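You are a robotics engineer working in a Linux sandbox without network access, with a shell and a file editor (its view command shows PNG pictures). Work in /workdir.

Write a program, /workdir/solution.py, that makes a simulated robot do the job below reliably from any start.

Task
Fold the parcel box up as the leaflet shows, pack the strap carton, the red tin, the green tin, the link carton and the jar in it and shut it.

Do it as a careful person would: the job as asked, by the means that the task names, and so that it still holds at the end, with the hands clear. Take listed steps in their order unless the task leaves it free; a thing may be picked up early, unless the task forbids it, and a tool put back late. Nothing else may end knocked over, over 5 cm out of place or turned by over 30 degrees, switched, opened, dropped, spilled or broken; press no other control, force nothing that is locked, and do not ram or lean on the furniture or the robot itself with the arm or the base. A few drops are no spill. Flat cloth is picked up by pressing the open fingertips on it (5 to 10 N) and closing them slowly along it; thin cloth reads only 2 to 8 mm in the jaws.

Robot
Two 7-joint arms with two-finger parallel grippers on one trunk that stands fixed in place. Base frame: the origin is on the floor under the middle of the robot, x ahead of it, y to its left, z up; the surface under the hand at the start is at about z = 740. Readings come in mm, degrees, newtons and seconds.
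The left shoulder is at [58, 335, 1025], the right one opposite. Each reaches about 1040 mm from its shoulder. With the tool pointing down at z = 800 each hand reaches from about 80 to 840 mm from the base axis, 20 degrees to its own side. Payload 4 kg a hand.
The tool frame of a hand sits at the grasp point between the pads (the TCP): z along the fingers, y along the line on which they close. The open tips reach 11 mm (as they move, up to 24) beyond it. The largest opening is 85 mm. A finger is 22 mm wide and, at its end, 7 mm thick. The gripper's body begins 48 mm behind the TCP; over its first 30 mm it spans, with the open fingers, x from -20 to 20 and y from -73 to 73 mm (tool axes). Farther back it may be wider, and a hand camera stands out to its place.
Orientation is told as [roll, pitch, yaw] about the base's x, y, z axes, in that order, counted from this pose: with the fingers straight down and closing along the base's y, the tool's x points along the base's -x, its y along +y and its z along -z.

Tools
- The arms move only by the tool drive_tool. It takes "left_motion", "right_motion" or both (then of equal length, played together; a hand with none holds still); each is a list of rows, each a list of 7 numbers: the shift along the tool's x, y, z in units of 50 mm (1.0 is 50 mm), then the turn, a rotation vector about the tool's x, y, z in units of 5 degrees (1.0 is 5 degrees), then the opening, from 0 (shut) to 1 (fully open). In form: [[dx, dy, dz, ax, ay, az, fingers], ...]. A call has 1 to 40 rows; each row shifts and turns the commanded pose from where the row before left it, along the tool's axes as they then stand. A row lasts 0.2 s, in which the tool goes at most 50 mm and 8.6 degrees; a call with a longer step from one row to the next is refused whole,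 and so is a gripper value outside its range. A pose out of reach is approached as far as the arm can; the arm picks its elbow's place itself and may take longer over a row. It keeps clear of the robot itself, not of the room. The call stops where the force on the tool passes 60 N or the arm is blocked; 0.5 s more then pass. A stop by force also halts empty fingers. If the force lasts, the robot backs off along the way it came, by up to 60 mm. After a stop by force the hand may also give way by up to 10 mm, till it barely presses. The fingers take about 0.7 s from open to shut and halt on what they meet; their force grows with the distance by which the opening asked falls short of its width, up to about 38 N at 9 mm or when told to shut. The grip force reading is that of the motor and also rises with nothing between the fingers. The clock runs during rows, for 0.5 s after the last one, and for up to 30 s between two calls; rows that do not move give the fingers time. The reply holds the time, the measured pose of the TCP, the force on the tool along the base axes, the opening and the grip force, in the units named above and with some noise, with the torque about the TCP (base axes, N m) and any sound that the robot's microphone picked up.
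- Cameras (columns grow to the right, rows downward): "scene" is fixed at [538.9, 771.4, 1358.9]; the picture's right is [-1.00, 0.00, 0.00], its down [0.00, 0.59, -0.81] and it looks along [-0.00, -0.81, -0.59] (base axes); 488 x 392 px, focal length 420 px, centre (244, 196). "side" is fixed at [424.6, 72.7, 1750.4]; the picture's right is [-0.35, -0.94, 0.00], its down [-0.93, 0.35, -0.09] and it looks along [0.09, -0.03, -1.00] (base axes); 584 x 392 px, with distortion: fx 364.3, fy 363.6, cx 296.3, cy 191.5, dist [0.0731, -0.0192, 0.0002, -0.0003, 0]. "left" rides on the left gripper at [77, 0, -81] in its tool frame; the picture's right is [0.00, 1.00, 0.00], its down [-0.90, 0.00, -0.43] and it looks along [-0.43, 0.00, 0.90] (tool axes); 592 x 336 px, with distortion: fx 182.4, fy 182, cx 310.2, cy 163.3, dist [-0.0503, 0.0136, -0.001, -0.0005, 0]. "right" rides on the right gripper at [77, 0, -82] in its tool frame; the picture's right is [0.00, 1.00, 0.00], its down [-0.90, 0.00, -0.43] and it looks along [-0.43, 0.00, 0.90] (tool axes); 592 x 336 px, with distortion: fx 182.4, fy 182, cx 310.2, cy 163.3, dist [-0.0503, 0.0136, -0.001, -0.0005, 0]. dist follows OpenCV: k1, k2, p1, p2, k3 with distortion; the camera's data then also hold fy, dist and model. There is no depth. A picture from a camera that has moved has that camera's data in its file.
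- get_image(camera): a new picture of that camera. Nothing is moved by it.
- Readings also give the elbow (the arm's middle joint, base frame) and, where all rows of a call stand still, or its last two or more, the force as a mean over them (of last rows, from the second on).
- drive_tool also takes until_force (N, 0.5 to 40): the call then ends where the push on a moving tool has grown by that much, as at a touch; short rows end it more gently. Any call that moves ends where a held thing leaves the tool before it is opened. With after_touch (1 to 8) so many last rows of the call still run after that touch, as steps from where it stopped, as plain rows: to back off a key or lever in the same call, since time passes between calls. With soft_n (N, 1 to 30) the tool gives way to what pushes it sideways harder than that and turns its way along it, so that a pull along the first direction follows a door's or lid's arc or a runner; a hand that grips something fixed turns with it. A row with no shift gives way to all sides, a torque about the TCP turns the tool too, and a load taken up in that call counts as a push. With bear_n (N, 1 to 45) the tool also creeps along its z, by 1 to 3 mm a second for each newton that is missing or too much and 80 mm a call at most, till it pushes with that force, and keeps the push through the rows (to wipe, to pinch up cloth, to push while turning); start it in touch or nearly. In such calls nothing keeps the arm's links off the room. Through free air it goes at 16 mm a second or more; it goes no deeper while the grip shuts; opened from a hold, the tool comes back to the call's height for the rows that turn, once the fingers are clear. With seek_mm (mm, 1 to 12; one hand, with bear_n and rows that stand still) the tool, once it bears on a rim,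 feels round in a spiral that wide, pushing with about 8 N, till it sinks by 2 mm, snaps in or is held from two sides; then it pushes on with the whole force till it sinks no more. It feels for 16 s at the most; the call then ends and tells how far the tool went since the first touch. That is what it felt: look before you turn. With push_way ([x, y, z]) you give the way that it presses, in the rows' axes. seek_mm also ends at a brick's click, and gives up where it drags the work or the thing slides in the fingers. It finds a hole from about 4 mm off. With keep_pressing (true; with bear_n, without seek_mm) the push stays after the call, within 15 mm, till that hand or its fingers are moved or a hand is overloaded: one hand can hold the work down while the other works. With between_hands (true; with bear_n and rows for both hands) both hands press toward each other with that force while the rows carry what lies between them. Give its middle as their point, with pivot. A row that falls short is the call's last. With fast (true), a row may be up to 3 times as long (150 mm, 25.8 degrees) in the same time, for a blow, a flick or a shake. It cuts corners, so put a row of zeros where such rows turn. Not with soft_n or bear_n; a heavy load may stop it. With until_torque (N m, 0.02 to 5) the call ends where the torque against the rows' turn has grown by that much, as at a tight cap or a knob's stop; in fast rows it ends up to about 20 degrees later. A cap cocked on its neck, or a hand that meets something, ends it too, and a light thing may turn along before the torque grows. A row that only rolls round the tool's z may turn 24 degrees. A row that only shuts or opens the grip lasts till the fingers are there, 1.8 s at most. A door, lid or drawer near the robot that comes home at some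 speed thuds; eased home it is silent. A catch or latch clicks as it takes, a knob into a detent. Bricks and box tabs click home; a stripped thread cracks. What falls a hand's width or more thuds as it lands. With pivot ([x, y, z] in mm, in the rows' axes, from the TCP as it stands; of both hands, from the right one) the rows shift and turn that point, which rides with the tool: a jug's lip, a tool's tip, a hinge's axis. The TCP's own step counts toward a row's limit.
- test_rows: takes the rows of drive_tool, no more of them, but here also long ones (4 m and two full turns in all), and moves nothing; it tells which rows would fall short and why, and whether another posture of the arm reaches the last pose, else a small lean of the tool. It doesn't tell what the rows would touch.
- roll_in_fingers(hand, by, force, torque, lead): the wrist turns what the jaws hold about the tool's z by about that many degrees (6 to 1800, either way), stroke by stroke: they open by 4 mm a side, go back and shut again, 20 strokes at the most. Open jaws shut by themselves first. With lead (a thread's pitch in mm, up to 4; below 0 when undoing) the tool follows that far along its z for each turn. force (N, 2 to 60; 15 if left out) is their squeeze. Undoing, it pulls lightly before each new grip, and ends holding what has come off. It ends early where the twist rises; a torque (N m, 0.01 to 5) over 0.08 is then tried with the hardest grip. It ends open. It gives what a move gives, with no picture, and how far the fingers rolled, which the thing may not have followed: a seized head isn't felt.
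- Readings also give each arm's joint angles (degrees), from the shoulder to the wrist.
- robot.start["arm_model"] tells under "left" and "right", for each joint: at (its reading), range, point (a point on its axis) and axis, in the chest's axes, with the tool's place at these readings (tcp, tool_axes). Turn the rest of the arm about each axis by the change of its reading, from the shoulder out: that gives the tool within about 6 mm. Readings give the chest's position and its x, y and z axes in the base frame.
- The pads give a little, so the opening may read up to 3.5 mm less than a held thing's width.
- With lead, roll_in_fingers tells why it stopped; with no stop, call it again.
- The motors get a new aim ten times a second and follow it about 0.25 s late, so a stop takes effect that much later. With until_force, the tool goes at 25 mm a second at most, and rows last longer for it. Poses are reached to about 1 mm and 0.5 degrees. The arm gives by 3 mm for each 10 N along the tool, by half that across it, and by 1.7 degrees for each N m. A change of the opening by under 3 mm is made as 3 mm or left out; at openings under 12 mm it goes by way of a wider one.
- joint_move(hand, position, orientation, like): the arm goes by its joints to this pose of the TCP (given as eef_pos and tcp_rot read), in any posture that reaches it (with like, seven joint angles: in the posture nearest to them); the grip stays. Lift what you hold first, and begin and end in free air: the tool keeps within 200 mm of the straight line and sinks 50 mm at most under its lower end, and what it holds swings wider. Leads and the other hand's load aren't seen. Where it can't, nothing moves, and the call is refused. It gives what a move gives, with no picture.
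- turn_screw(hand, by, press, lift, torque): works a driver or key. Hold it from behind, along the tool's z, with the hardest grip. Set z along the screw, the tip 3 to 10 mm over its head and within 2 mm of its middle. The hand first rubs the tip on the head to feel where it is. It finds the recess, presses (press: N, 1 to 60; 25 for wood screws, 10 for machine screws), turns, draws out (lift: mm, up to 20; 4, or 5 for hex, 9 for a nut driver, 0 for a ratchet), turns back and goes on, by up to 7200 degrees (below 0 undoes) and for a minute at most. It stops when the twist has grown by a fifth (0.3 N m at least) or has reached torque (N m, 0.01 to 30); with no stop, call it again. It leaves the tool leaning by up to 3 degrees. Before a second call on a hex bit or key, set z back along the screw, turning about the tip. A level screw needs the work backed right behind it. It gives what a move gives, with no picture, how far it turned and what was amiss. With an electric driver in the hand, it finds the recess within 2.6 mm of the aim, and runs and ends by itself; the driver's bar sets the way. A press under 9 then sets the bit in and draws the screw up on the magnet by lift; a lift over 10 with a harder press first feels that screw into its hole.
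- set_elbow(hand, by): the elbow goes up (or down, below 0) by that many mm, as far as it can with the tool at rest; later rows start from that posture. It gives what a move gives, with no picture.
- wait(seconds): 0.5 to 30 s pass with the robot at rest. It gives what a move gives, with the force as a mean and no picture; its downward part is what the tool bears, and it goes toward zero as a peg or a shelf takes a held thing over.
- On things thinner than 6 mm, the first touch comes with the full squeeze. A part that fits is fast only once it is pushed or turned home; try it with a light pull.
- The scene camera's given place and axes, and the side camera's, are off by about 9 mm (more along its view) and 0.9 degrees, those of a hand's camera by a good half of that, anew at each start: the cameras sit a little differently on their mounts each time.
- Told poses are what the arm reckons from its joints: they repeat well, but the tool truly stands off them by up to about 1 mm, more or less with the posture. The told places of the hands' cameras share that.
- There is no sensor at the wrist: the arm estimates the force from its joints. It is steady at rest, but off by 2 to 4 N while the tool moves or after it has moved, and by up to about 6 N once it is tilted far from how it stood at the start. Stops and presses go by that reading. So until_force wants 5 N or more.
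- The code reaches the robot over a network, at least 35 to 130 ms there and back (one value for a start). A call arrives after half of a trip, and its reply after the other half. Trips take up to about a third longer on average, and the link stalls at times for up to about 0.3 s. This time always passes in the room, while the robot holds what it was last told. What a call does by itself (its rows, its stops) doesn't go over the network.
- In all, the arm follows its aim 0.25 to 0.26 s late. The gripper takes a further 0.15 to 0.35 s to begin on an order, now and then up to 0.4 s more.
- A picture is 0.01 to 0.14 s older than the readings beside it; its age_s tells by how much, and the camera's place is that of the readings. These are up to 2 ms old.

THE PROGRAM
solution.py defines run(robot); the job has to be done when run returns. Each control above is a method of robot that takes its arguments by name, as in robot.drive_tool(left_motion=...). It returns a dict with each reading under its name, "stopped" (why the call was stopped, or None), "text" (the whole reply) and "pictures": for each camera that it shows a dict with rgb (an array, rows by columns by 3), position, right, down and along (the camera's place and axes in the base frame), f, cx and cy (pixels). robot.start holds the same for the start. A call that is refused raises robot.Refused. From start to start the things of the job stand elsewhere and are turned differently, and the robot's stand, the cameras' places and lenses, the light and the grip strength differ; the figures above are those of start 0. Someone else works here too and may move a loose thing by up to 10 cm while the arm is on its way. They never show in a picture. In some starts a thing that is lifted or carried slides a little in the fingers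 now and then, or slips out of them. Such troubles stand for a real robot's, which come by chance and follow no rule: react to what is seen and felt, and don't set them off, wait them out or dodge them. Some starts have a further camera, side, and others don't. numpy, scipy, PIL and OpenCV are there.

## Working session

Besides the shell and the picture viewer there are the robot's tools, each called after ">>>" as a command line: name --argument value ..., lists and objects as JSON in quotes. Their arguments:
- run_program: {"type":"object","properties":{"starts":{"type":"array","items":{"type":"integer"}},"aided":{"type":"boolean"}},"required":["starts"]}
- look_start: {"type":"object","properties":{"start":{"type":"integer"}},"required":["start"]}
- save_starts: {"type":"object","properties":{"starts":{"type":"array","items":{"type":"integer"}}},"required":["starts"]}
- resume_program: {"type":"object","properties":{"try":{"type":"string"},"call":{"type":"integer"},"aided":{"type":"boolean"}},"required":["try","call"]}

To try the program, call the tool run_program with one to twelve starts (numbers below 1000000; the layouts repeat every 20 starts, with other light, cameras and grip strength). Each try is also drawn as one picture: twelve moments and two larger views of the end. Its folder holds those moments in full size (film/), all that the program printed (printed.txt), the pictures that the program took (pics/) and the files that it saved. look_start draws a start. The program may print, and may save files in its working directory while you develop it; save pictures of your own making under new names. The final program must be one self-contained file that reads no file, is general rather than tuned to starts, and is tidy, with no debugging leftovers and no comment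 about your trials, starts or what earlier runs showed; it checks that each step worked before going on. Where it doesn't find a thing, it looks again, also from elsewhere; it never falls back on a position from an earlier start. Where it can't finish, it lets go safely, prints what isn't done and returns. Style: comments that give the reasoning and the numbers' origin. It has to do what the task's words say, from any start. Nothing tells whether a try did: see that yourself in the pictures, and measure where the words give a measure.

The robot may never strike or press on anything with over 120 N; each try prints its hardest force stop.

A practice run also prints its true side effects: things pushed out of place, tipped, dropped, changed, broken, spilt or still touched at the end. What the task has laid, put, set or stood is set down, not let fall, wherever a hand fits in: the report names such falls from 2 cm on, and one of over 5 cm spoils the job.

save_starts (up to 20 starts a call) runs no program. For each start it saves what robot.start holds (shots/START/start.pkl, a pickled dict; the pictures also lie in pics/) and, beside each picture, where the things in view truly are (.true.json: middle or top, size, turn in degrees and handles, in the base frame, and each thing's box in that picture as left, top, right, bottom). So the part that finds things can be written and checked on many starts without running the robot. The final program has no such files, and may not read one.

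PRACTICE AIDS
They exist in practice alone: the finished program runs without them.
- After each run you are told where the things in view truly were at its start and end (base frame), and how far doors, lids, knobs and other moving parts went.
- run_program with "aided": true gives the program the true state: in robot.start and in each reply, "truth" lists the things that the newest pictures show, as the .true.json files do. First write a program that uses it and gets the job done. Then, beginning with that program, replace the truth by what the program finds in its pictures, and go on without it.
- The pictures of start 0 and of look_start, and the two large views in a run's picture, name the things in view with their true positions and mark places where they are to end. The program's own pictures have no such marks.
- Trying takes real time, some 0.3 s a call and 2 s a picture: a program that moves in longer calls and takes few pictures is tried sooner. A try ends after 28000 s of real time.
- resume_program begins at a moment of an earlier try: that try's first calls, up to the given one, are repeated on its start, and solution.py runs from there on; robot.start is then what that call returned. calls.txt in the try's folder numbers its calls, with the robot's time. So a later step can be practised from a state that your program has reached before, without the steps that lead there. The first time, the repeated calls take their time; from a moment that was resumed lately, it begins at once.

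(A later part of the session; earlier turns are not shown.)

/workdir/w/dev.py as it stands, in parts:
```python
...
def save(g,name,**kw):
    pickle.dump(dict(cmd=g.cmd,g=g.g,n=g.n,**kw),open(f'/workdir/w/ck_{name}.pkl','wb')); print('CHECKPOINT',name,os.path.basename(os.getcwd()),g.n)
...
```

>>> run_program --starts '[129,130,131,132,133,134,135,136,137,138,139,142]'

```text
start 129: the program ran to its end; ended at 1252 s after 530 calls; force stops 0; side effects: none; picture: runs/156_start129/film.png
truly, at the start (base frame, mm): parcel box middle [530.0, -82.0, 741.0], turned -82.0 degrees; strap carton middle [523.0, 156.0, 749.0], turned -24.0 degrees; parcel box inside top [532.0, -81.0, 743.0], turned -82.0 degrees; red tin middle [448.0, 247.0, 752.0], turned 150.0 degrees; green tin middle [567.0, -266.0, 752.0], turned 78.0 degrees; link carton middle [550.0, -365.0, 749.0], turned 2.0 degrees; jar middle [739.0, -259.0, 754.0], turned -162.0 degrees; parcel box left side middle [513.0, 45.0, 741.0], turned to 0.0 degrees (shut 90.0, open 0.0); parcel box right side middle [547.0, -209.0, 741.0], turned to 0.0 degrees (shut 90.0, open 0.0); parcel box right front ear middle [455.0, -221.0, 741.0], turned to -0.0 degrees (shut 90.0, open 0.0); parcel box left back ear middle [602.0, 57.0, 741.0], turned to 0.0 degrees (shut 90.0, open 0.0); parcel box left front ear middle [421.0, 33.0, 741.0], turned to -0.0 degrees (shut 90.0, open 0.0); parcel box right back ear middle [637.0, -196.0, 741.0], turned to 0.0 degrees (shut 90.0, open 0.0); parcel box left lid wing middle [691.0, 60.0, 741.0], turned to 0.0 degrees (shut 90.0, open 0.0); dish middle [530.0, 375.0, 747.0], turned -90.0 degrees; parcel box front wall middle [440.0, -94.0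, 741.0], turned to -0.0 degrees (shut 90.0, open 0.0)
truly, at the end (base frame, mm): parcel box middle [417.0, -55.0, 741.0], turned -94.0 degrees; strap carton middle [399.0, -15.0, 752.0], turned -95.0 degrees; parcel box inside top [418.0, -55.0, 743.0], turned -94.0 degrees; red tin middle [446.0, -8.0, 755.0], turned 160.0 degrees; green tin middle [436.0, -106.0, 755.0], turned 74.0 degrees; link carton middle [382.0, -105.0, 752.0], turned -5.0 degrees; jar middle [450.0, -62.0, 757.0], turned -77.0 degrees; buckle strap middle [383.0, 413.0, 759.0], turned -90.0 degrees; tail strap middle [427.0, 411.0, 759.0], turned -90.0 degrees; strap rest middle [405.0, 410.0, 748.0], turned -90.0 degrees; sanding block middle [410.0, 540.0, 751.0], turned -10.0 degrees; dish middle [530.0, 375.0, 747.0], turned -90.0 degrees; deep steel case middle [522.0, 600.0, 768.0], turned -90.0 degrees; parcel box right side middle [409.0, -161.0, 763.0], turned to 89.5 degrees (shut 90.0, open 0.0); parcel box right lid wing middle [414.0, -156.0, 767.0], turned to 94.2 degrees (shut 90.0, open 0.0); watch leaflet middle [703.0, 580.0, 873.0], turned -90.0 degrees
truly, parts that move: parcel box left side turns from 90 (shut) to 0 (open) degrees: 0 at the start, 0 to 146.4 on the way, 91.8 at the end; parcel box right side turns from 90 (shut) to 0 (open) degrees: 0 at the start, 0 to 147.2 on the way, 89.5 at the end; parcel box right front ear turns from 90 (shut) to 0 (open) degrees: -0 at the start, -30.2 to 142.7 on the way, 89.5 at the end; parcel box left back ear turns from 90 (shut) to 0 (open) degrees: 0 at the start, -27.9 to 140.5 on the way, 89.4 at the end; parcel box left front ear turns from 90 (shut) to 0 (open) degrees: -0 at the start, -27.9 to 142 on the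 way, 89.6 at the end; parcel box right back ear turns from 90 (shut) to 0 (open) degrees: 0 at the start, -30.2 to 144 on the way, 89.3 at the end; parcel box left lid wing turns from 90 (shut) to 0 (open) degrees: 0 at the start, 0 to 158.4 on the way, 92.3 at the end; parcel box front wall turns from 90 (shut) to 0 (open) degrees: -0 at the start, -0 to 91 on the way, 89.3 at the end

start 130: the program ran to its end; ended at 1549 s after 653 calls; force stops 0; side effects: none; picture: runs/156_start130/film.png
truly, at the start (base frame, mm): parcel box middle [355.0, 38.0, 741.0], turned -120.0 degrees; strap carton middle [539.0, 252.0, 749.0], turned -106.0 degrees; parcel box inside top [356.0, 37.0, 743.0], turned -120.0 degrees; red tin middle [262.0, 233.0, 752.0], turned 27.0 degrees; green tin middle [445.0, -305.0, 752.0], turned 179.0 degrees; link carton middle [365.0, -318.0, 749.0], turned 174.0 degrees; jar middle [378.0, -204.0, 754.0], turned -26.0 degrees; parcel box right lid wing middle [451.0, -154.0, 741.0], turned to 0.0 degrees (shut 90.0, open 0.0); parcel box left side middle [419.0, 149.0, 741.0], turned to 0.0 degrees (shut 90.0, open 0.0); parcel box left back ear middle [496.0, 104.0, 741.0], turned to 0.0 degrees (shut 90.0, open 0.0); parcel box back wall middle [433.0, -7.0, 741.0], turned to -0.0 degrees (shut 90.0, open 0.0); parcel box left front ear middle [338.0, 195.0, 741.0], turned to -0.0 degrees (shut 90.0, open 0.0); parcel box right back ear middle [369.0, -118.0, 741.0], turned to 0.0 degrees (shut 90.0, open 0.0); parcel box left lid wing middle [569.0, 51.0, 741.0], turned to 0.0 degrees (shut 90.0, open 0.0); parcel box lid flap middle [577.0, -90.0, 741.0], turned to 0.0 degrees (shut 90.0, open 0.0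); parcel box front wall middle [276.0, 84.0, 741.0], turned to -0.0 degrees (shut 90.0, open 0.0)
truly, at the end (base frame, mm): parcel box middle [399.0, -5.0, 741.0], turned -91.0 degrees; strap carton middle [374.0, 32.0, 752.0], turned -91.0 degrees; parcel box inside top [401.0, -5.0, 743.0], turned -91.0 degrees; red tin middle [424.0, 44.0, 755.0], turned 57.0 degrees; green tin middle [423.0, -56.0, 755.0], turned 178.0 degrees; link carton middle [369.0, -56.0, 752.0], turned 180.0 degrees; jar middle [430.0, -6.0, 757.0], turned 49.0 degrees; tail strap middle [327.0, 511.0, 759.0], turned -90.0 degrees; dish middle [430.0, 475.0, 747.0], turned -90.0 degrees; buckle strap middle [283.0, 513.0, 759.0], turned -90.0 degrees; strap rest middle [305.0, 510.0, 748.0], turned -90.0 degrees; sanding block middle [310.0, 640.0, 751.0], turned -10.0 degrees; watch leaflet middle [604.0, 680.0, 873.0], turned -90.0 degrees; parcel box right side middle [398.0, -112.0, 763.0], turned to 89.8 degrees (shut 90.0, open 0.0); parcel box right lid wing middle [403.0, -107.0, 765.0], turned to 93.2 degrees (shut 90.0, open 0.0); parcel box left side middle [400.0, 101.0, 763.0], turned to 89.7 degrees (shut 90.0, open 0.0)
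truly, parts that move: parcel box right lid wing turns from 90 (shut) to 0 (open) degrees: 0 at the start, 0 to 159.6 on the way, 93.2 at the end; parcel box left side turns from 90 (shut) to 0 (open) degrees: 0 at the start, 0 to 147.8 on the way, 89.7 at the end; parcel box left back ear turns from 90 (shut) to 0 (open) degrees: 0 at the start, -33.1 to 141.3 on the way, 89.3 at the end; parcel box back wall turns from 90 (shut) to 0 (open) degrees: -0 at the start, -0.1 to 90.6 on the way, 50.3 at the end; parcel box left front ear turns from 90 (shut) to 0 (open) degrees: -0 at the start, -33.2 to 141 on the way, 89.5 at the end; parcel box right back ear turns from 90 (shut) to 0 (open) degrees: 0 at the start, -44.1 to 143.8 on the way, 89.3 at the end; parcel box left lid wing turns from 90 (shut) to 0 (open) degrees: 0 at the start, 0 to 159.5 on the way, 93.1 at the end; parcel box lid flap turns from 90 (shut) to 0 (open) degrees: 0 at the start, 0 to 118.1 on the way, 83.9 at the end
packing the strap carton: the fingers missed it
packing the strap carton: the fingers missed it
packing the strap carton: the fingers missed it

start 131: the program ran to its end; ended at 1270 s after 537 calls; force stops 0; side effects: none; picture: runs/156_start131/film.png
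truly, at the start (base frame, mm): parcel box middle [403.0, -50.0, 741.0], turned -83.0 degrees; strap carton middle [607.0, 264.0, 749.0], turned -27.0 degrees; parcel box inside top [405.0, -50.0, 743.0], turned -83.0 degrees; red tin middle [355.0, 199.0, 752.0], turned -120.0 degrees; green tin middle [524.0, -319.0, 752.0], turned 33.0 degrees; link carton middle [449.0, -342.0, 749.0], turned 2.0 degrees; jar middle [585.0, -223.0, 754.0], turned 131.0 degrees; parcel box left back ear middle [477.0, 88.0, 741.0], turned to 0.0 degrees (shut 90.0, open 0.0); parcel box right back ear middle [509.0, -165.0, 741.0], turned to 0.0 degrees (shut 90.0, open 0.0); parcel box left side middle [387.0, 77.0, 741.0], turned to 0.0 degrees (shut 90.0, open 0.0); parcel box right side middle [419.0, -177.0, 741.0], turned to 0.0 degrees (shut 90.0, open 0.0); parcel box left lid wing middle [566.0, 90.0, 741.0], turned to 0.0 degrees (shut 90.0, open 0.0); parcel box right lid wing middle [596.0, -144.0, 741.0], turned to 0.0 degrees (shut 90.0, open 0.0); parcel box back wall middle [493.0, -38.0, 741.0], turned to -0.0 degrees (shut 90.0, open 0.0); parcel box left front ear middle [295.0, 66.0, 741.0], turned to 0.0 degrees (shut 90.0, open 0.0); parcel box right front ear middle [327.0, -188.0, 741.0], turned to 0.0 degrees (shut 90.0, open 0.0)
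truly, at the end (base frame, mm): parcel box middle [427.0, 10.0, 741.0], turned -87.0 degrees; strap carton middle [402.0, 46.0, 752.0], turned -86.0 degrees; parcel box inside top [429.0, 10.0, 743.0], turned -87.0 degrees; red tin middle [449.0, 60.0, 755.0], turned -87.0 degrees; green tin middle [454.0, -38.0, 755.0], turned 36.0 degrees; link carton middle [403.0, -43.0, 752.0], turned 3.0 degrees; jar middle [461.0, 10.0, 757.0], turned -150.0 degrees; tail strap middle [377.0, 461.0, 759.0], turned -90.0 degrees; buckle strap middle [333.0, 463.0, 759.0], turned -90.0 degrees; strap rest middle [355.0, 460.0, 748.0], turned -90.0 degrees; dish middle [480.0, 425.0, 747.0], turned -90.0 degrees; sanding block middle [360.0, 590.0, 751.0], turned -10.0 degrees; deep steel case middle [472.0, 650.0, 768.0], turned -90.0 degrees; watch leaflet middle [653.0, 630.0, 873.0], turned -90.0 degrees; parcel box left side middle [422.0, 117.0, 763.0], turned to 89.9 degrees (shut 90.0, open 0.0); parcel box left lid wing middle [427.0, 111.0, 766.0], turned to 93.2 degrees (shut 90.0, open 0.0)
truly, parts that move: parcel box left back ear turns from 90 (shut) to 0 (open) degrees: 0 at the start, -56.5 to 145.8 on the way, 89.3 at the end; parcel box right back ear turns from 90 (shut) to 0 (open) degrees: 0 at the start, -33.4 to 142.4 on the way, 89.3 at the end; parcel box left side turns from 90 (shut) to 0 (open) degrees: 0 at the start, 0 to 154 on the way, 89.9 at the end; parcel box right side turns from 90 (shut) to 0 (open) degrees: 0 at the start, 0 to 147.9 on the way, 89.7 at the end; parcel box left lid wing turns from 90 (shut) to 0 (open) degrees: 0 at the start, 0 to 159.5 on the way, 93.2 at the end; parcel box right lid wing turns from 90 (shut) to 0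 (open) degrees: 0 at the start, 0 to 159.9 on the way, 93.3 at the end; parcel box back wall turns from 90 (shut) to 0 (open) degrees: -0 at the start, -0.1 to 90.6 on the way, 87.2 at the end; parcel box left front ear turns from 90 (shut) to 0 (open) degrees: 0 at the start, -56.6 to 144.8 on the way, 89.5 at the end

start 132: the program ran to its end; ended at 1373 s after 577 calls; force stops 0; side effects: none; picture: runs/156_start132/film.png
truly, at the start (base frame, mm): parcel box middle [468.0, -69.0, 741.0], turned -103.0 degrees; strap carton middle [521.0, 269.0, 749.0], turned -131.0 degrees; parcel box inside top [470.0, -69.0, 743.0], turned -103.0 degrees; red tin middle [356.0, 176.0, 752.0], turned 164.0 degrees; green tin middle [452.0, -285.0, 752.0], turned -27.0 degrees; link carton middle [545.0, -328.0, 749.0], turned 117.0 degrees; jar middle [733.0, -259.0, 754.0], turned 27.0 degrees; parcel box left front ear middle [407.0, 77.0, 741.0], turned to -0.0 degrees (shut 90.0, open 0.0); parcel box left side middle [498.0, 56.0, 741.0], turned to 0.0 degrees (shut 90.0, open 0.0); parcel box right back ear middle [526.0, -214.0, 741.0], turned to 0.0 degrees (shut 90.0, open 0.0); parcel box right lid wing middle [615.0, -225.0, 741.0], turned to 0.0 degrees (shut 90.0, open 0.0); parcel box right side middle [439.0, -194.0, 741.0], turned to 0.0 degrees (shut 90.0, open 0.0); parcel box left back ear middle [585.0, 35.0, 741.0], turned to 0.0 degrees (shut 90.0, open 0.0); parcel box front wall middle [380.0, -48.0, 741.0], turned to -0.0 degrees (shut 90.0, open 0.0); parcel box wall top middle [356.0, -42.0, 741.0], turned to -0.0 degrees (shut 90.0, open 0.0); parcel box inner wall middle [332.0, -37.0, 741.0], turned to -0.0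 degrees (shut 90.0, open 0.0)
truly, at the end (base frame, mm): parcel box middle [416.0, 8.0, 741.0], turned -89.0 degrees; parcel box inside top [417.0, 8.0, 743.0], turned -89.0 degrees; red tin middle [440.0, 58.0, 755.0], turned -165.0 degrees; green tin middle [441.0, -41.0, 755.0], turned -26.0 degrees; link carton middle [389.0, -44.0, 752.0], turned -179.0 degrees; jar middle [447.0, 10.0, 757.0], turned 167.0 degrees; buckle strap middle [383.0, 463.0, 759.0], turned -90.0 degrees; tail strap middle [427.0, 461.0, 759.0], turned -90.0 degrees; strap rest middle [405.0, 460.0, 748.0], turned -90.0 degrees; sanding block middle [410.0, 590.0, 751.0], turned -10.0 degrees; dish middle [530.0, 425.0, 747.0], turned -90.0 degrees; deep steel case middle [522.0, 650.0, 768.0], turned -90.0 degrees; parcel box left side middle [413.0, 115.0, 763.0], turned to 89.9 degrees (shut 90.0, open 0.0); parcel box left lid wing middle [419.0, 110.0, 765.0], turned to 92.7 degrees (shut 90.0, open 0.0); watch leaflet middle [704.0, 630.0, 873.0], turned -90.0 degrees; parcel box right side middle [418.0, -98.0, 763.0], turned to 90.5 degrees (shut 90.0, open 0.0)
truly, parts that move: parcel box left front ear turns from 90 (shut) to 0 (open) degrees: -0 at the start, -27.9 to 143.3 on the way, 89.5 at the end; parcel box left side turns from 90 (shut) to 0 (open) degrees: 0 at the start, 0 to 146.4 on the way, 89.9 at the end; parcel box right back ear turns from 90 (shut) to 0 (open) degrees: 0 at the start, -49.3 to 145.8 on the way, 89.4 at the end; parcel box right lid wing turns from 90 (shut) to 0 (open) degrees: 0 at the start, 0 to 159.4 on the way, 92.7 at the end; parcel box right side turns from 90 (shut) to 0 (open) degrees: 0 at the start, 0 to 152 on the way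, 90.5 at the end; parcel box left back ear turns from 90 (shut) to 0 (open) degrees: 0 at the start, -27.9 to 144.4 on the way, 89.3 at the end; parcel box front wall turns from 90 (shut) to 0 (open) degrees: -0 at the start, -0.1 to 90.8 on the way, 89.3 at the end; parcel box wall top turns from 90 (shut) to 0 (open) degrees: -0 at the start, -0 to 98.8 on the way, 90.5 at the end
packing the jar: the fingers missed it

start 133: the program ran to its end; ended at 1279 s after 532 calls; force stops 0; side effects: none; picture: runs/156_start133/film.png
truly, at the start (base frame, mm): parcel box middle [447.0, 91.0, 741.0], turned -106.0 degrees; strap carton middle [429.0, 341.0, 749.0], turned 60.0 degrees; parcel box inside top [449.0, 91.0, 743.0], turned -106.0 degrees; red tin middle [657.0, 237.0, 752.0], turned -70.0 degrees; green tin middle [421.0, -152.0, 752.0], turned 57.0 degrees; link carton middle [337.0, -172.0, 749.0], turned -34.0 degrees; jar middle [465.0, -226.0, 754.0], turned 37.0 degrees; parcel box right back ear middle [498.0, -56.0, 741.0], turned to 0.0 degrees (shut 90.0, open 0.0); parcel box right lid wing middle [586.0, -72.0, 741.0], turned to 0.0 degrees (shut 90.0, open 0.0); parcel box right side middle [411.0, -32.0, 741.0], turned to 0.0 degrees (shut 90.0, open 0.0); parcel box left side middle [483.0, 215.0, 741.0], turned to 0.0 degrees (shut 90.0, open 0.0); parcel box left front ear middle [393.0, 240.0, 741.0], turned to -0.0 degrees (shut 90.0, open 0.0); parcel box front wall middle [360.0, 117.0, 741.0], turned to -0.0 degrees (shut 90.0, open 0.0); parcel box wall top middle [336.0, 124.0, 741.0], turned to -0.0 degrees (shut 90.0, open 0.0); parcel box inner wall middle [312.0, 130.0, 741.0], turned to 0.0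 degrees (shut 90.0, open 0.0); parcel box left back ear middle [569.0, 189.0, 741.0], turned to 0.0 degrees (shut 90.0, open 0.0)
truly, at the end (base frame, mm): parcel box middle [418.0, 27.0, 741.0], turned -90.0 degrees; strap carton middle [395.0, 66.0, 752.0], turned -90.0 degrees; parcel box inside top [420.0, 27.0, 743.0], turned -90.0 degrees; red tin middle [445.0, 76.0, 755.0], turned -55.0 degrees; green tin middle [445.0, -23.0, 755.0], turned 26.0 degrees; link carton middle [393.0, -24.0, 752.0], turned 0.0 degrees; jar middle [451.0, 25.0, 757.0], turned 112.0 degrees; tail strap middle [377.0, 511.0, 759.0], turned -90.0 degrees; buckle strap middle [333.0, 513.0, 759.0], turned -90.0 degrees; strap rest middle [355.0, 510.0, 748.0], turned -90.0 degrees; dish middle [480.0, 475.0, 747.0], turned -90.0 degrees; sanding block middle [360.0, 640.0, 751.0], turned -10.0 degrees; deep steel case middle [472.0, 700.0, 768.0], turned -90.0 degrees; parcel box left side middle [418.0, 133.0, 763.0], turned to 89.9 degrees (shut 90.0, open 0.0); parcel box left lid wing middle [422.0, 128.0, 767.0], turned to 92.0 degrees (shut 90.0, open 0.0); watch leaflet middle [654.0, 680.0, 873.0], turned -90.0 degrees
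truly, parts that move: parcel box right back ear turns from 90 (shut) to 0 (open) degrees: 0 at the start, -50.6 to 144.7 on the way, 89.3 at the end; parcel box right lid wing turns from 90 (shut) to 0 (open) degrees: 0 at the start, 0 to 160.5 on the way, 93.4 at the end; parcel box right side turns from 90 (shut) to 0 (open) degrees: 0 at the start, 0 to 152.3 on the way, 89.5 at the end; parcel box left side turns from 90 (shut) to 0 (open) degrees: 0 at the start, 0 to 147.4 on the way, 89.9 at the end; parcel box left front ear turns from 90 (shut) to 0 (open) degrees: -0 at the start, -31.4 to 143.4 on the way, 89.5 at the end; parcel box front wall turns from 90 (shut) to 0 (open) degrees: -0 at the start, -0.1 to 90.7 on the way, 89.3 at the end; parcel box wall top turns from 90 (shut) to 0 (open) degrees: -0 at the start, -0 to 98.8 on the way, 89.5 at the end; parcel box inner wall turns from 90 (shut) to 0 (open) degrees: 0 at the start, 0 to 109.4 on the way, 89.6 at the end

start 134: the program ran to its end; ended at 1325 s after 565 calls; force stops 0; side effects: none; picture: runs/156_start134/film.png
truly, at the start (base frame, mm): parcel box middle [450.0, 6.0, 741.0], turned -77.0 degrees; strap carton middle [335.0, 326.0, 749.0], turned 93.0 degrees; parcel box inside top [452.0, 7.0, 743.0], turned -77.0 degrees; red tin middle [504.0, 238.0, 752.0], turned -92.0 degrees; green tin middle [542.0, -335.0, 752.0], turned -51.0 degrees; link carton middle [437.0, -252.0, 749.0], turned -9.0 degrees; jar middle [436.0, -362.0, 754.0], turned -96.0 degrees; parcel box left back ear middle [510.0, 151.0, 741.0], turned to 0.0 degrees (shut 90.0, open 0.0); parcel box left lid wing middle [599.0, 161.0, 741.0], turned to 0.0 degrees (shut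 90.0, open 0.0); parcel box left side middle [422.0, 131.0, 741.0], turned to 0.0 degrees (shut 90.0, open 0.0); parcel box back wall middle [539.0, 26.0, 741.0], turned to -0.0 degrees (shut 90.0, open 0.0); parcel box lid middle [622.0, 45.0, 741.0], turned to -0.0 degrees (shut 90.0, open 0.0); parcel box left front ear middle [331.0, 111.0, 741.0], turned to -0.0 degrees (shut 90.0, open 0.0); parcel box lid flap middle [701.0, 63.0, 741.0], turned to 0.0 degrees (shut 90.0, open 0.0); parcel box right side middle [478.0, -119.0, 741.0], turned to 0.0 degrees (shut 90.0, open 0.0); parcel box right front ear middle [388.0, -139.0, 741.0], turned to -0.0 degrees (shut 90.0, open 0.0)
truly, at the end (base frame, mm): parcel box middle [418.0, 6.0, 741.0], turned -86.0 degrees; strap carton middle [393.0, 44.0, 752.0], turned 94.0 degrees; parcel box inside top [420.0, 6.0, 743.0], turned -86.0 degrees; red tin middle [439.0, 57.0, 755.0], turned -73.0 degrees; green tin middle [446.0, -42.0, 755.0], turned -47.0 degrees; link carton middle [393.0, -46.0, 752.0], turned 4.0 degrees; jar middle [451.0, 9.0, 757.0], turned -6.0 degrees; tail strap middle [377.0, 461.0, 759.0], turned -90.0 degrees; buckle strap middle [333.0, 463.0, 759.0], turned -90.0 degrees; strap rest middle [355.0, 460.0, 748.0], turned -90.0 degrees; dish middle [480.0, 425.0, 747.0], turned -90.0 degrees; sanding block middle [360.0, 590.0, 751.0], turned -10.0 degrees; deep steel case middle [472.0, 650.0, 768.0], turned -90.0 degrees; watch leaflet middle [653.0, 630.0, 873.0], turned -90.0 degrees; parcel box left side middle [411.0, 112.0, 763.0], turned to 89.9 degrees (shut 90.0, open 0.0); parcel box left lid wing middle [417.0, 107.0, 765.0], turned to 95.3 degrees (shut 90.0, open 0.0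)
truly, parts that move: parcel box left back ear turns from 90 (shut) to 0 (open) degrees: 0 at the start, -37 to 144 on the way, 89.3 at the end; parcel box left lid wing turns from 90 (shut) to 0 (open) degrees: 0 at the start, 0 to 163.7 on the way, 95.3 at the end; parcel box left side turns from 90 (shut) to 0 (open) degrees: 0 at the start, 0 to 148.8 on the way, 89.9 at the end; parcel box back wall turns from 90 (shut) to 0 (open) degrees: -0 at the start, -0.1 to 90.6 on the way, 87.2 at the end; parcel box lid turns from 90 (shut) to 0 (open) degrees: -0 at the start, -0.3 to 95.3 on the way, 95.3 at the end; parcel box left front ear turns from 90 (shut) to 0 (open) degrees: -0 at the start, -37 to 142.5 on the way, 89.5 at the end; parcel box lid flap turns from 90 (shut) to 0 (open) degrees: 0 at the start, 0 to 115.7 on the way, 84.2 at the end; parcel box right side turns from 90 (shut) to 0 (open) degrees: 0 at the start, 0 to 147.5 on the way, 89.7 at the end
folding a wing: the box did not stay on its back wall

start 135: the program ran to its end; ended at 752 s after 308 calls; force stops 0; side effects: none; picture: runs/156_start135/film.png
truly, at the start (base frame, mm): parcel box middle [437.0, 56.0, 741.0], turned -95.0 degrees; strap carton middle [599.0, 277.0, 749.0], turned -159.0 degrees; parcel box inside top [439.0, 56.0, 743.0], turned -95.0 degrees; red tin middle [541.0, 365.0, 752.0], turned 39.0 degrees; green tin middle [501.0, -251.0, 752.0], turned 12.0 degrees; link carton middle [364.0, -200.0, 749.0], turned -8.0 degrees; jar middle [454.0, -135.0, 754.0], turned 7.0 degrees; parcel box right back ear middle [515.0, -79.0, 741.0], turned to 0.0 degrees (shut 90.0, open 0.0); parcel box right lid wing middle [604.0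, -78.0, 741.0], turned to 0.0 degrees (shut 90.0, open 0.0); parcel box right side middle [425.0, -71.0, 741.0], turned to 0.0 degrees (shut 90.0, open 0.0); parcel box left side middle [450.0, 184.0, 741.0], turned to 0.0 degrees (shut 90.0, open 0.0); parcel box left back ear middle [539.0, 175.0, 741.0], turned to 0.0 degrees (shut 90.0, open 0.0); parcel box left front ear middle [357.0, 193.0, 741.0], turned to -0.0 degrees (shut 90.0, open 0.0); parcel box right front ear middle [333.0, -62.0, 741.0], turned to -0.0 degrees (shut 90.0, open 0.0); parcel box left lid wing middle [627.0, 157.0, 741.0], turned to 0.0 degrees (shut 90.0, open 0.0); parcel box back wall middle [528.0, 48.0, 741.0], turned to -0.0 degrees (shut 90.0, open 0.0)
truly, at the end (base frame, mm): parcel box middle [415.0, -1.0, 741.0], turned -88.0 degrees; strap carton middle [599.0, 277.0, 749.0], turned -159.0 degrees; parcel box inside top [416.0, -1.0, 743.0], turned -88.0 degrees; red tin middle [541.0, 365.0, 752.0], turned 39.0 degrees; green tin middle [501.0, -251.0, 752.0], turned 12.0 degrees; link carton middle [364.0, -200.0, 749.0], turned -8.0 degrees; jar middle [452.0, -135.0, 754.0], turned 7.0 degrees; tail strap middle [377.0, 511.0, 759.0], turned -90.0 degrees; buckle strap middle [333.0, 513.0, 759.0], turned -90.0 degrees; strap rest middle [355.0, 510.0, 748.0], turned -90.0 degrees; dish middle [480.0, 475.0, 747.0], turned -90.0 degrees; sanding block middle [360.0, 640.0, 751.0], turned -10.0 degrees; deep steel case middle [472.0, 700.0, 768.0], turned -90.0 degrees; watch leaflet middle [654.0, 680.0, 873.0], turned -90.0 degrees; parcel box right side middle [418.0, -108.0, 763.0], turned to 89.7 degrees (shut 90.0, open 0.0); parcel box left lid wing middle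 [558.0, 121.0, 819.0], turned to 0.2 degrees (shut 90.0, open 0.0)
truly, parts that move: parcel box right back ear turns from 90 (shut) to 0 (open) degrees: 0 at the start, -38.2 to 143.5 on the way, 85.9 at the end; parcel box right lid wing turns from 90 (shut) to 0 (open) degrees: 0 at the start, 0 to 0 on the way, 0 at the end; parcel box right side turns from 90 (shut) to 0 (open) degrees: 0 at the start, 0 to 149.1 on the way, 89.7 at the end; parcel box left side turns from 90 (shut) to 0 (open) degrees: 0 at the start, 0 to 150.8 on the way, 90.2 at the end; parcel box left back ear turns from 90 (shut) to 0 (open) degrees: 0 at the start, -45.2 to 144.6 on the way, 86.3 at the end; parcel box left front ear turns from 90 (shut) to 0 (open) degrees: -0 at the start, -45.2 to 143 on the way, 89.5 at the end; parcel box right front ear turns from 90 (shut) to 0 (open) degrees: -0 at the start, -38.3 to 142.7 on the way, 89.5 at the end; parcel box left lid wing turns from 90 (shut) to 0 (open) degrees: 0 at the start, 0 to 0.2 on the way, 0.2 at the end
folding a wing: a finger came down on something
folding a wing: a finger came down on something
folding a wing: a finger came down on something
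folding a wing: a finger came down on something
folding a wing: a finger came down on something
folding a wing: a finger came down on something
Gave up: folding a wing did not work. Not done: folding the box, packing and shutting it.

start 136: the program ran to its end; ended at 1290 s after 529 calls; force stops 0; side effects: none; picture: runs/156_start136/film.png
truly, at the start (base frame, mm): parcel box middle [396.0, -111.0, 741.0], turned -93.0 degrees; strap carton middle [593.0, 120.0, 749.0], turned -16.0 degrees; parcel box inside top [398.0, -111.0, 743.0], turned -93.0 degrees; red tin middle [323.0, 144.0, 752.0], turned -86.0 degrees; green tin middle [393.0, -338.0, 752.0], turned 118.0 degrees; link carton middle [450.0, -463.0, 749.0], turned -152.0 degrees; jar middle [320.0, -365.0, 754.0], turned -18.0 degrees; parcel box left back ear middle [492.0, 13.0, 741.0], turned to 0.0 degrees (shut 90.0, open 0.0); parcel box left side middle [402.0, 17.0, 741.0], turned to 0.0 degrees (shut 90.0, open 0.0); parcel box left lid wing middle [580.0, -1.0, 741.0], turned to 0.0 degrees (shut 90.0, open 0.0); parcel box left front ear middle [309.0, 21.0, 741.0], turned to -0.0 degrees (shut 90.0, open 0.0); parcel box back wall middle [487.0, -115.0, 741.0], turned to -0.0 degrees (shut 90.0, open 0.0); parcel box right back ear middle [481.0, -243.0, 741.0], turned to 0.0 degrees (shut 90.0, open 0.0); parcel box lid middle [572.0, -119.0, 741.0], turned to -0.0 degrees (shut 90.0, open 0.0); parcel box front wall middle [306.0, -107.0, 741.0], turned to -0.0 degrees (shut 90.0, open 0.0); parcel box right side middle [391.0, -239.0, 741.0], turned to 0.0 degrees (shut 90.0, open 0.0)
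truly, at the end (base frame, mm): parcel box middle [417.0, -79.0, 741.0], turned -93.0 degrees; strap carton middle [395.0, -36.0, 752.0], turned -93.0 degrees; parcel box inside top [419.0, -79.0, 743.0], turned -93.0 degrees; red tin middle [447.0, -30.0, 755.0], turned -60.0 degrees; green tin middle [442.0, -129.0, 755.0], turned 114.0 degrees; link carton middle [388.0, -127.0, 752.0], turned 177.0 degrees; jar middle [450.0, -78.0, 757.0], turned 68.0 degrees; tail strap middle [377.0, 361.0, 759.0], turned -90.0 degrees; sanding block middle [360.0, 490.0, 751.0], turned -10.0 degrees; buckle strap middle [333.0, 363.0, 759.0], turned -90.0 degrees; strap rest middle [355.0, 360.0, 748.0], turned -90.0 degrees; dish middle [480.0, 325.0, 747.0], turned -90.0 degrees; watch leaflet middle [653.0, 530.0, 873.0], turned -90.0 degrees; parcel box right side middle [411.0, -185.0, 763.0], turned to 90.1 degrees (shut 90.0, open 0.0); parcel box right lid wing middle [416.0, -180.0, 765.0], turned to 91.8 degrees (shut 90.0, open 0.0); parcel box right front ear middle [347.0, -154.0, 763.0], turned to 89.5 degrees (shut 90.0, open 0.0)
truly, parts that move: parcel box left back ear turns from 90 (shut) to 0 (open) degrees: 0 at the start, -31.2 to 144.2 on the way, 89.3 at the end; parcel box left side turns from 90 (shut) to 0 (open) degrees: 0 at the start, 0 to 147.4 on the way, 89.7 at the end; parcel box left lid wing turns from 90 (shut) to 0 (open) degrees: 0 at the start, 0 to 158.9 on the way, 92.4 at the end; parcel box left front ear turns from 90 (shut) to 0 (open) degrees: -0 at the start, -31.3 to 141.2 on the way, 89.5 at the end; parcel box back wall turns from 90 (shut) to 0 (open) degrees: -0 at the start, -0.3 to 90.6 on the way, 50.4 at the end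; parcel box right back ear turns from 90 (shut) to 0 (open) degrees: 0 at the start, -51.2 to 145.6 on the way, 89.4 at the end; parcel box lid turns from 90 (shut) to 0 (open) degrees: -0 at the start, -0.1 to 95.5 on the way, 95.5 at the end; parcel box front wall turns from 90 (shut) to 0 (open) degrees: -0 at the start, -0.1 to 90.8 on the way, 89.3 at the end

start 137: the program ran to its end; ended at 1322 s after 556 calls; force stops 0; side effects: none; picture: runs/156_start137/film.png
truly, at the start (base frame, mm): parcel box middle [428.0, 11.0, 741.0], turned -94.0 degrees; strap carton middle [389.0, 269.0, 749.0], turned -45.0 degrees; parcel box inside top [430.0, 11.0, 743.0], turned -94.0 degrees; red tin middle [250.0, 263.0, 752.0], turned -135.0 degrees; green tin middle [291.0, -189.0, 752.0], turned 27.0 degrees; link carton middle [473.0, -269.0, 749.0], turned -44.0 degrees; jar middle [443.0, -204.0, 754.0], turned -139.0 degrees; parcel box right back ear middle [510.0, -123.0, 741.0], turned to 0.0 degrees (shut 90.0, open 0.0); parcel box right lid wing middle [599.0, -119.0, 741.0], turned to 0.0 degrees (shut 90.0, open 0.0); parcel box right side middle [420.0, -117.0, 741.0], turned to 0.0 degrees (shut 90.0, open 0.0); parcel box back wall middle [519.0, 5.0, 741.0], turned to -0.0 degrees (shut 90.0, open 0.0); parcel box left back ear middle [526.0, 133.0, 741.0], turned to 0.0 degrees (shut 90.0, open 0.0); parcel box left side middle [436.0, 139.0, 741.0], turned to 0.0 degrees (shut 90.0, open 0.0); parcel box right front ear middle [327.0, -111.0, 741.0], turned to -0.0 degrees (shut 90.0, open 0.0); parcel box lid middle [604.0, -1.0, 741.0], turned to -0.0 degrees (shut 90.0, open 0.0); parcel box left lid wing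 middle [614.0, 117.0, 741.0], turned to 0.0 degrees (shut 90.0, open 0.0)
truly, at the end (base frame, mm): parcel box middle [419.0, -12.0, 741.0], turned -93.0 degrees; strap carton middle [397.0, 29.0, 752.0], turned -94.0 degrees; parcel box inside top [421.0, -12.0, 743.0], turned -93.0 degrees; red tin middle [451.0, 37.0, 755.0], turned 147.0 degrees; green tin middle [442.0, -64.0, 755.0], turned -7.0 degrees; link carton middle [386.0, -63.0, 752.0], turned -4.0 degrees; jar middle [451.0, -14.0, 757.0], turned -83.0 degrees; tail strap middle [327.0, 511.0, 759.0], turned -90.0 degrees; dish middle [430.0, 475.0, 747.0], turned -90.0 degrees; buckle strap middle [283.0, 513.0, 759.0], turned -90.0 degrees; strap rest middle [305.0, 510.0, 748.0], turned -90.0 degrees; sanding block middle [310.0, 640.0, 751.0], turned -10.0 degrees; watch leaflet middle [603.0, 680.0, 873.0], turned -90.0 degrees; parcel box right side middle [413.0, -118.0, 763.0], turned to 89.7 degrees (shut 90.0, open 0.0); parcel box right lid wing middle [418.0, -113.0, 765.0], turned to 93.8 degrees (shut 90.0, open 0.0); parcel box left side middle [426.0, 94.0, 763.0], turned to 89.8 degrees (shut 90.0, open 0.0)
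truly, parts that move: parcel box right back ear turns from 90 (shut) to 0 (open) degrees: 0 at the start, -29.5 to 142.5 on the way, 89.3 at the end; parcel box right lid wing turns from 90 (shut) to 0 (open) degrees: 0 at the start, 0 to 160.9 on the way, 93.8 at the end; parcel box right side turns from 90 (shut) to 0 (open) degrees: 0 at the start, 0 to 147 on the way, 89.7 at the end; parcel box back wall turns from 90 (shut) to 0 (open) degrees: -0 at the start, -0.1 to 90.6 on the way, 50.3 at the end; parcel box left back ear turns from 90 (shut) to 0 (open) degrees: 0 at the start, -42 to 142.8 on the way, 89.3 at the end; parcel box left side turns from 90 (shut) to 0 (open) degrees: 0 at the start, 0 to 150 on the way, 89.8 at the end; parcel box right front ear turns from 90 (shut) to 0 (open) degrees: -0 at the start, -29.6 to 144.7 on the way, 89.5 at the end; parcel box lid turns from 90 (shut) to 0 (open) degrees: -0 at the start, -0.5 to 95.7 on the way, 95.7 at the end

start 138: the program ran to its end; ended at 322 s after 122 calls; force stops 0; side effects: none; picture: runs/156_start138/film.png
truly, at the start (base frame, mm): parcel box middle [413.0, 12.0, 741.0], turned -94.0 degrees; strap carton middle [520.0, 236.0, 749.0], turned 150.0 degrees; parcel box inside top [415.0, 12.0, 743.0], turned -94.0 degrees; red tin middle [411.0, 252.0, 752.0], turned 150.0 degrees; green tin middle [400.0, -180.0, 752.0], turned -93.0 degrees; link carton middle [390.0, -287.0, 749.0], turned -56.0 degrees; jar middle [548.0, -195.0, 754.0], turned 113.0 degrees; parcel box right back ear middle [493.0, -123.0, 741.0], turned to 0.0 degrees (shut 90.0, open 0.0); parcel box right lid wing middle [583.0, -120.0, 741.0], turned to 0.0 degrees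 (shut 90.0, open 0.0); parcel box right side middle [404.0, -116.0, 741.0], turned to 0.0 degrees (shut 90.0, open 0.0); parcel box left back ear middle [513.0, 132.0, 741.0], turned to 0.0 degrees (shut 90.0, open 0.0); parcel box left side middle [423.0, 140.0, 741.0], turned to 0.0 degrees (shut 90.0, open 0.0); parcel box right front ear middle [311.0, -108.0, 741.0], turned to -0.0 degrees (shut 90.0, open 0.0); parcel box left lid wing middle [601.0, 116.0, 741.0], turned to 0.0 degrees (shut 90.0, open 0.0); parcel box back wall middle [504.0, 5.0, 741.0], turned to -0.0 degrees (shut 90.0, open 0.0); parcel box left front ear middle [331.0, 147.0, 741.0], turned to -0.0 degrees (shut 90.0, open 0.0)
truly, at the end (base frame, mm): parcel box middle [413.0, 12.0, 741.0], turned -94.0 degrees; strap carton middle [520.0, 236.0, 749.0], turned 150.0 degrees; parcel box inside top [415.0, 12.0, 743.0], turned -94.0 degrees; red tin middle [411.0, 252.0, 752.0], turned 150.0 degrees; green tin middle [400.0, -180.0, 752.0], turned -93.0 degrees; link carton middle [390.0, -287.0, 749.0], turned -56.0 degrees; jar middle [548.0, -195.0, 754.0], turned 113.0 degrees; tail strap middle [377.0, 511.0, 759.0], turned -90.0 degrees; buckle strap middle [333.0, 513.0, 759.0], turned -90.0 degrees; strap rest middle [355.0, 510.0, 748.0], turned -90.0 degrees; dish middle [480.0, 475.0, 747.0], turned -90.0 degrees; sanding block middle [360.0, 640.0, 751.0], turned -10.0 degrees; deep steel case middle [472.0, 700.0, 768.0], turned -90.0 degrees; watch leaflet middle [653.0, 680.0, 873.0], turned -90.0 degrees; parcel box left front ear middle [331.0, 147.0, 742.0], turned to -0.0 degrees (shut 90.0, open 0.0); parcel box left side middle [423.0, 140.0, 742.0], turned to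 0.0 degrees (shut 90.0, open 0.0)
truly, parts that move: parcel box right back ear turns from 90 (shut) to 0 (open) degrees: 0 at the start, 0 to 0 on the way, 0 at the end; parcel box right lid wing turns from 90 (shut) to 0 (open) degrees: 0 at the start, 0 to 0 on the way, 0 at the end; parcel box right side turns from 90 (shut) to 0 (open) degrees: 0 at the start, 0 to 0 on the way, 0 at the end; parcel box left back ear turns from 90 (shut) to 0 (open) degrees: 0 at the start, 0 to 0 on the way, 0 at the end; parcel box left side turns from 90 (shut) to 0 (open) degrees: 0 at the start, 0 to 0 on the way, 0 at the end; parcel box right front ear turns from 90 (shut) to 0 (open) degrees: -0 at the start, -0 to -0 on the way, -0 at the end; parcel box left lid wing turns from 90 (shut) to 0 (open) degrees: 0 at the start, 0 to 0 on the way, 0 at the end; parcel box back wall turns from 90 (shut) to 0 (open) degrees: -0 at the start, -0 to -0 on the way, 0 at the end
Gave up: the blank was not found. Not done: finding the blank, folding the box, packing and shutting it.

start 139: the program ran to its end; ended at 1412 s after 585 calls; force stops 0; side effects: none; picture: runs/156_start139/film.png
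truly, at the start (base frame, mm): parcel box middle [435.0, -125.0, 741.0], turned -79.0 degrees; strap carton middle [691.0, 123.0, 749.0], turned 96.0 degrees; parcel box inside top [437.0, -125.0, 743.0], turned -79.0 degrees; red tin middle [548.0, 149.0, 752.0], turned 99.0 degrees; green tin middle [593.0, -340.0, 752.0], turned 118.0 degrees; link carton middle [448.0, -445.0, 749.0], turned -126.0 degrees; jar middle [512.0, -373.0, 754.0], turned 35.0 degrees; deep steel case middle [522.0, 550.0, 768.0], turned -90.0 degrees; sanding block middle [410.0, 490.0, 751.0], turned -10.0 degrees; watch leaflet middle [703.0, 530.0, 873.0], turned -90.0 degrees; parcel box right side middle [459.0, -251.0, 741.0], turned to 0.0 degrees (shut 90.0, open 0.0); dial movement middle [458.0, 700.0, 760.0], turned -160.0 degrees; parcel box right back ear middle [548.0, -234.0, 741.0], turned to 0.0 degrees (shut 90.0, open 0.0); parcel box right front ear middle [368.0, -268.0, 741.0], turned to -0.0 degrees (shut 90.0, open 0.0); tail strap middle [427.0, 361.0, 759.0], turned -90.0 degrees; buckle strap middle [383.0, 363.0, 759.0], turned -90.0 degrees
truly, at the end (base frame, mm): parcel box middle [416.0, -56.0, 741.0], turned -89.0 degrees; strap carton middle [391.0, -13.0, 752.0], turned 91.0 degrees; parcel box inside top [418.0, -56.0, 743.0], turned -89.0 degrees; red tin middle [441.0, -5.0, 755.0], turned 115.0 degrees; green tin middle [443.0, -106.0, 755.0], turned 119.0 degrees; link carton middle [390.0, -108.0, 752.0], turned -180.0 degrees; jar middle [449.0, -57.0, 757.0], turned 125.0 degrees; buckle strap middle [383.0, 363.0, 759.0], turned -90.0 degrees; sanding block middle [410.0, 490.0, 751.0], turned -10.0 degrees; tail strap middle [427.0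, 361.0, 759.0], turned -90.0 degrees; strap rest middle [405.0, 360.0, 748.0], turned -90.0 degrees; deep steel case middle [522.0, 550.0, 768.0], turned -90.0 degrees; dish middle [530.0, 325.0, 747.0], turned -90.0 degrees; dial movement middle [458.0, 700.0, 760.0], turned -160.0 degrees; parcel box right side middle [417.0, -163.0, 763.0], turned to 90.0 degrees (shut 90.0, open 0.0); parcel box right lid wing middle [422.0, -157.0, 765.0], turned to 92.4 degrees (shut 90.0, open 0.0)
truly, parts that move: parcel box right side turns from 90 (shut) to 0 (open) degrees: 0 at the start, 0 to 148.4 on the way, 90 at the end; parcel box right back ear turns from 90 (shut) to 0 (open) degrees: 0 at the start, -35.3 to 142.5 on the way, 89.4 at the end; parcel box right front ear turns from 90 (shut) to 0 (open) degrees: -0 at the start, -35.4 to 142 on the way, 89.5 at the end; parcel box back wall turns from 90 (shut) to 0 (open) degrees: -0 at the start, -0 to 90.6 on the way, 50.2 at the end; parcel box front wall turns from 90 (shut) to 0 (open) degrees: -0 at the start, -0.1 to 90.9 on the way, 89.3 at the end; parcel box wall top turns from 90 (shut) to 0 (open) degrees: -0 at the start, -0 to 98.3 on the way, 89.9 at the end; parcel box left side turns from 90 (shut) to 0 (open) degrees: 0 at the start, 0 to 147.2 on the way, 89.7 at the end; parcel box inner wall turns from 90 (shut) to 0 (open) degrees: -0 at the start, -0 to 109.1 on the way, 89.1 at the end
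packing the strap carton: stopped in row 4 (left hand): the held thing left the tool; the commanded pose is now the measured one

start 142: the program ran to its end; ended at 1275 s after 535 calls; force stops 0; side effects: none; picture: runs/156_start142/film.png
truly, at the start (base frame, mm): parcel box middle [509.0, 23.0, 741.0], turned -74.0 degrees; strap carton middle [637.0, 303.0, 749.0], turned -151.0 degrees; parcel box inside top [510.0, 24.0, 743.0], turned -74.0 degrees; red tin middle [532.0, 242.0, 752.0], turned -88.0 degrees; green tin middle [499.0, -276.0, 752.0], turned -107.0 degrees; link carton middle [689.0, -167.0, 749.0], turned 116.0 degrees; jar middle [600.0, -259.0, 754.0], turned 49.0 degrees; parcel box left back ear middle [559.0, 171.0, 741.0], turned to 0.0 degrees (shut 90.0, open 0.0); parcel box left side middle [473.0, 146.0, 741.0], turned to 0.0 degrees (shut 90.0, open 0.0); parcel box back wall middle [596.0, 49.0, 741.0], turned to -0.0 degrees (shut 90.0, open 0.0); parcel box left lid wing middle [647.0, 187.0, 741.0], turned to 0.0 degrees (shut 90.0, open 0.0); parcel box left front ear middle [384.0, 120.0, 741.0], turned to -0.0 degrees (shut 90.0, open 0.0); parcel box right front ear middle [456.0, -126.0, 741.0], turned to -0.0 degrees (shut 90.0, open 0.0); parcel box right side middle [545.0, -100.0, 741.0], turned to 0.0 degrees (shut 90.0, open 0.0); parcel box lid middle [678.0, 73.0, 741.0], turned to -0.0 degrees (shut 90.0, open 0.0); parcel box front wall middle [422.0, -3.0, 741.0], turned to -0.0 degrees (shut 90.0, open 0.0)
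truly, at the end (base frame, mm): parcel box middle [419.0, 6.0, 741.0], turned -86.0 degrees; strap carton middle [392.0, 45.0, 752.0], turned 94.0 degrees; parcel box inside top [420.0, 6.0, 743.0], turned -86.0 degrees; red tin middle [440.0, 58.0, 755.0], turned -68.0 degrees; green tin middle [447.0, -42.0, 755.0], turned -102.0 degrees; link carton middle [394.0, -49.0, 752.0], turned -176.0 degrees; jar middle [451.0, 9.0, 757.0], turned 128.0 degrees; buckle strap middle [383.0, 513.0, 759.0], turned -90.0 degrees; tail strap middle [427.0, 511.0, 759.0], turned -90.0 degrees; strap rest middle [405.0, 510.0, 748.0], turned -90.0 degrees; dish middle [530.0, 475.0, 747.0], turned -90.0 degrees; sanding block middle [410.0, 640.0, 751.0], turned -10.0 degrees; deep steel case middle [522.0, 700.0, 768.0], turned -90.0 degrees; parcel box left side middle [412.0, 112.0, 763.0], turned to 89.8 degrees (shut 90.0, open 0.0); parcel box left lid wing middle [417.0, 107.0, 765.0], turned to 92.7 degrees (shut 90.0, open 0.0); parcel box right side middle [425.0, -100.0, 763.0], turned to 89.7 degrees (shut 90.0, open 0.0)
truly, parts that move: parcel box left back ear turns from 90 (shut) to 0 (open) degrees: 0 at the start, -31.6 to 143.7 on the way, 89.3 at the end; parcel box left side turns from 90 (shut) to 0 (open) degrees: 0 at the start, 0 to 147.5 on the way, 89.8 at the end; parcel box back wall turns from 90 (shut) to 0 (open) degrees: -0 at the start, -0.1 to 90.6 on the way, 87.3 at the end; parcel box left lid wing turns from 90 (shut) to 0 (open) degrees: 0 at the start, 0 to 159.1 on the way, 92.7 at the end; parcel box left front ear turns from 90 (shut) to 0 (open) degrees: -0 at the start, -31.7 to 141.3 on the way, 89.5 at the end; parcel box right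 front ear turns from 90 (shut) to 0 (open) degrees: -0 at the start, -27.7 to 142.4 on the way, 89.5 at the end; parcel box right side turns from 90 (shut) to 0 (open) degrees: 0 at the start, 0 to 146 on the way, 89.7 at the end; parcel box lid turns from 90 (shut) to 0 (open) degrees: -0 at the start, -0.4 to 95.6 on the way, 95.6 at the end
```

```bash
cd /workdir/runs; ls 156_start138/pics | grep png | head -22 | tr '\n' ' '; ls 156_start135/pics | grep png | sed -n 30,80p | tr '\n' ' '; ls 156_start132/pics | grep png | tail -14 | tr '\n' ' '; python3 - <<'E'
from PIL import Image, ImageDraw
import glob
a=sorted(glob.glob('156_start138/pics/*_*t.png'))
a=[f for f in a if '/000' not in f][:8]
b=sorted(glob.glob('156_start132/pics/*t.png'))
fs=[a[0],a[2],a[4],a[6],b[-9],b[-10]]
o=Image.new('RGB',(592*2,336*3))
for k,f in enumerate(fs):
    i=Image.open(f).convert('RGB'); ImageDraw.Draw(i).text((5,5),f,fill='red'); o.paste(i,(592*(k%2),336*(k//2)))
o.save('/tmp/a.png')
E
```

```text
000_left.png 000_right.png 000_scene.png 000_side.png 011_left.png 014_left.png 016_left.png 021_left.png 026_right.png 029_right.png 031_right.png 036_right.png 040_right.png 042_right.png 045_right.png 048_right.png 052_left.png 054_left.png 057_left.png 060_left.png 062_left.png 066_left.png 247_left.png 250_right.png 252_right.png 262_left.png 264_left.png 287_right.png 289_right.png 308_right.png 310_right.png 315_right.png 317_right.png 323_right.png 325_right.png 331_right.png 333_right.png 338_right.png 340_right.png 347_right.png 349_right.png 551_right.png 553_right.png 563_right.png 566_right.png 574_right.png 590_left.png 592_left.png 594_left.png 619_left.png 621_left.png 623_left.png 630_left.png 632_left.png 635_left.png 
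```

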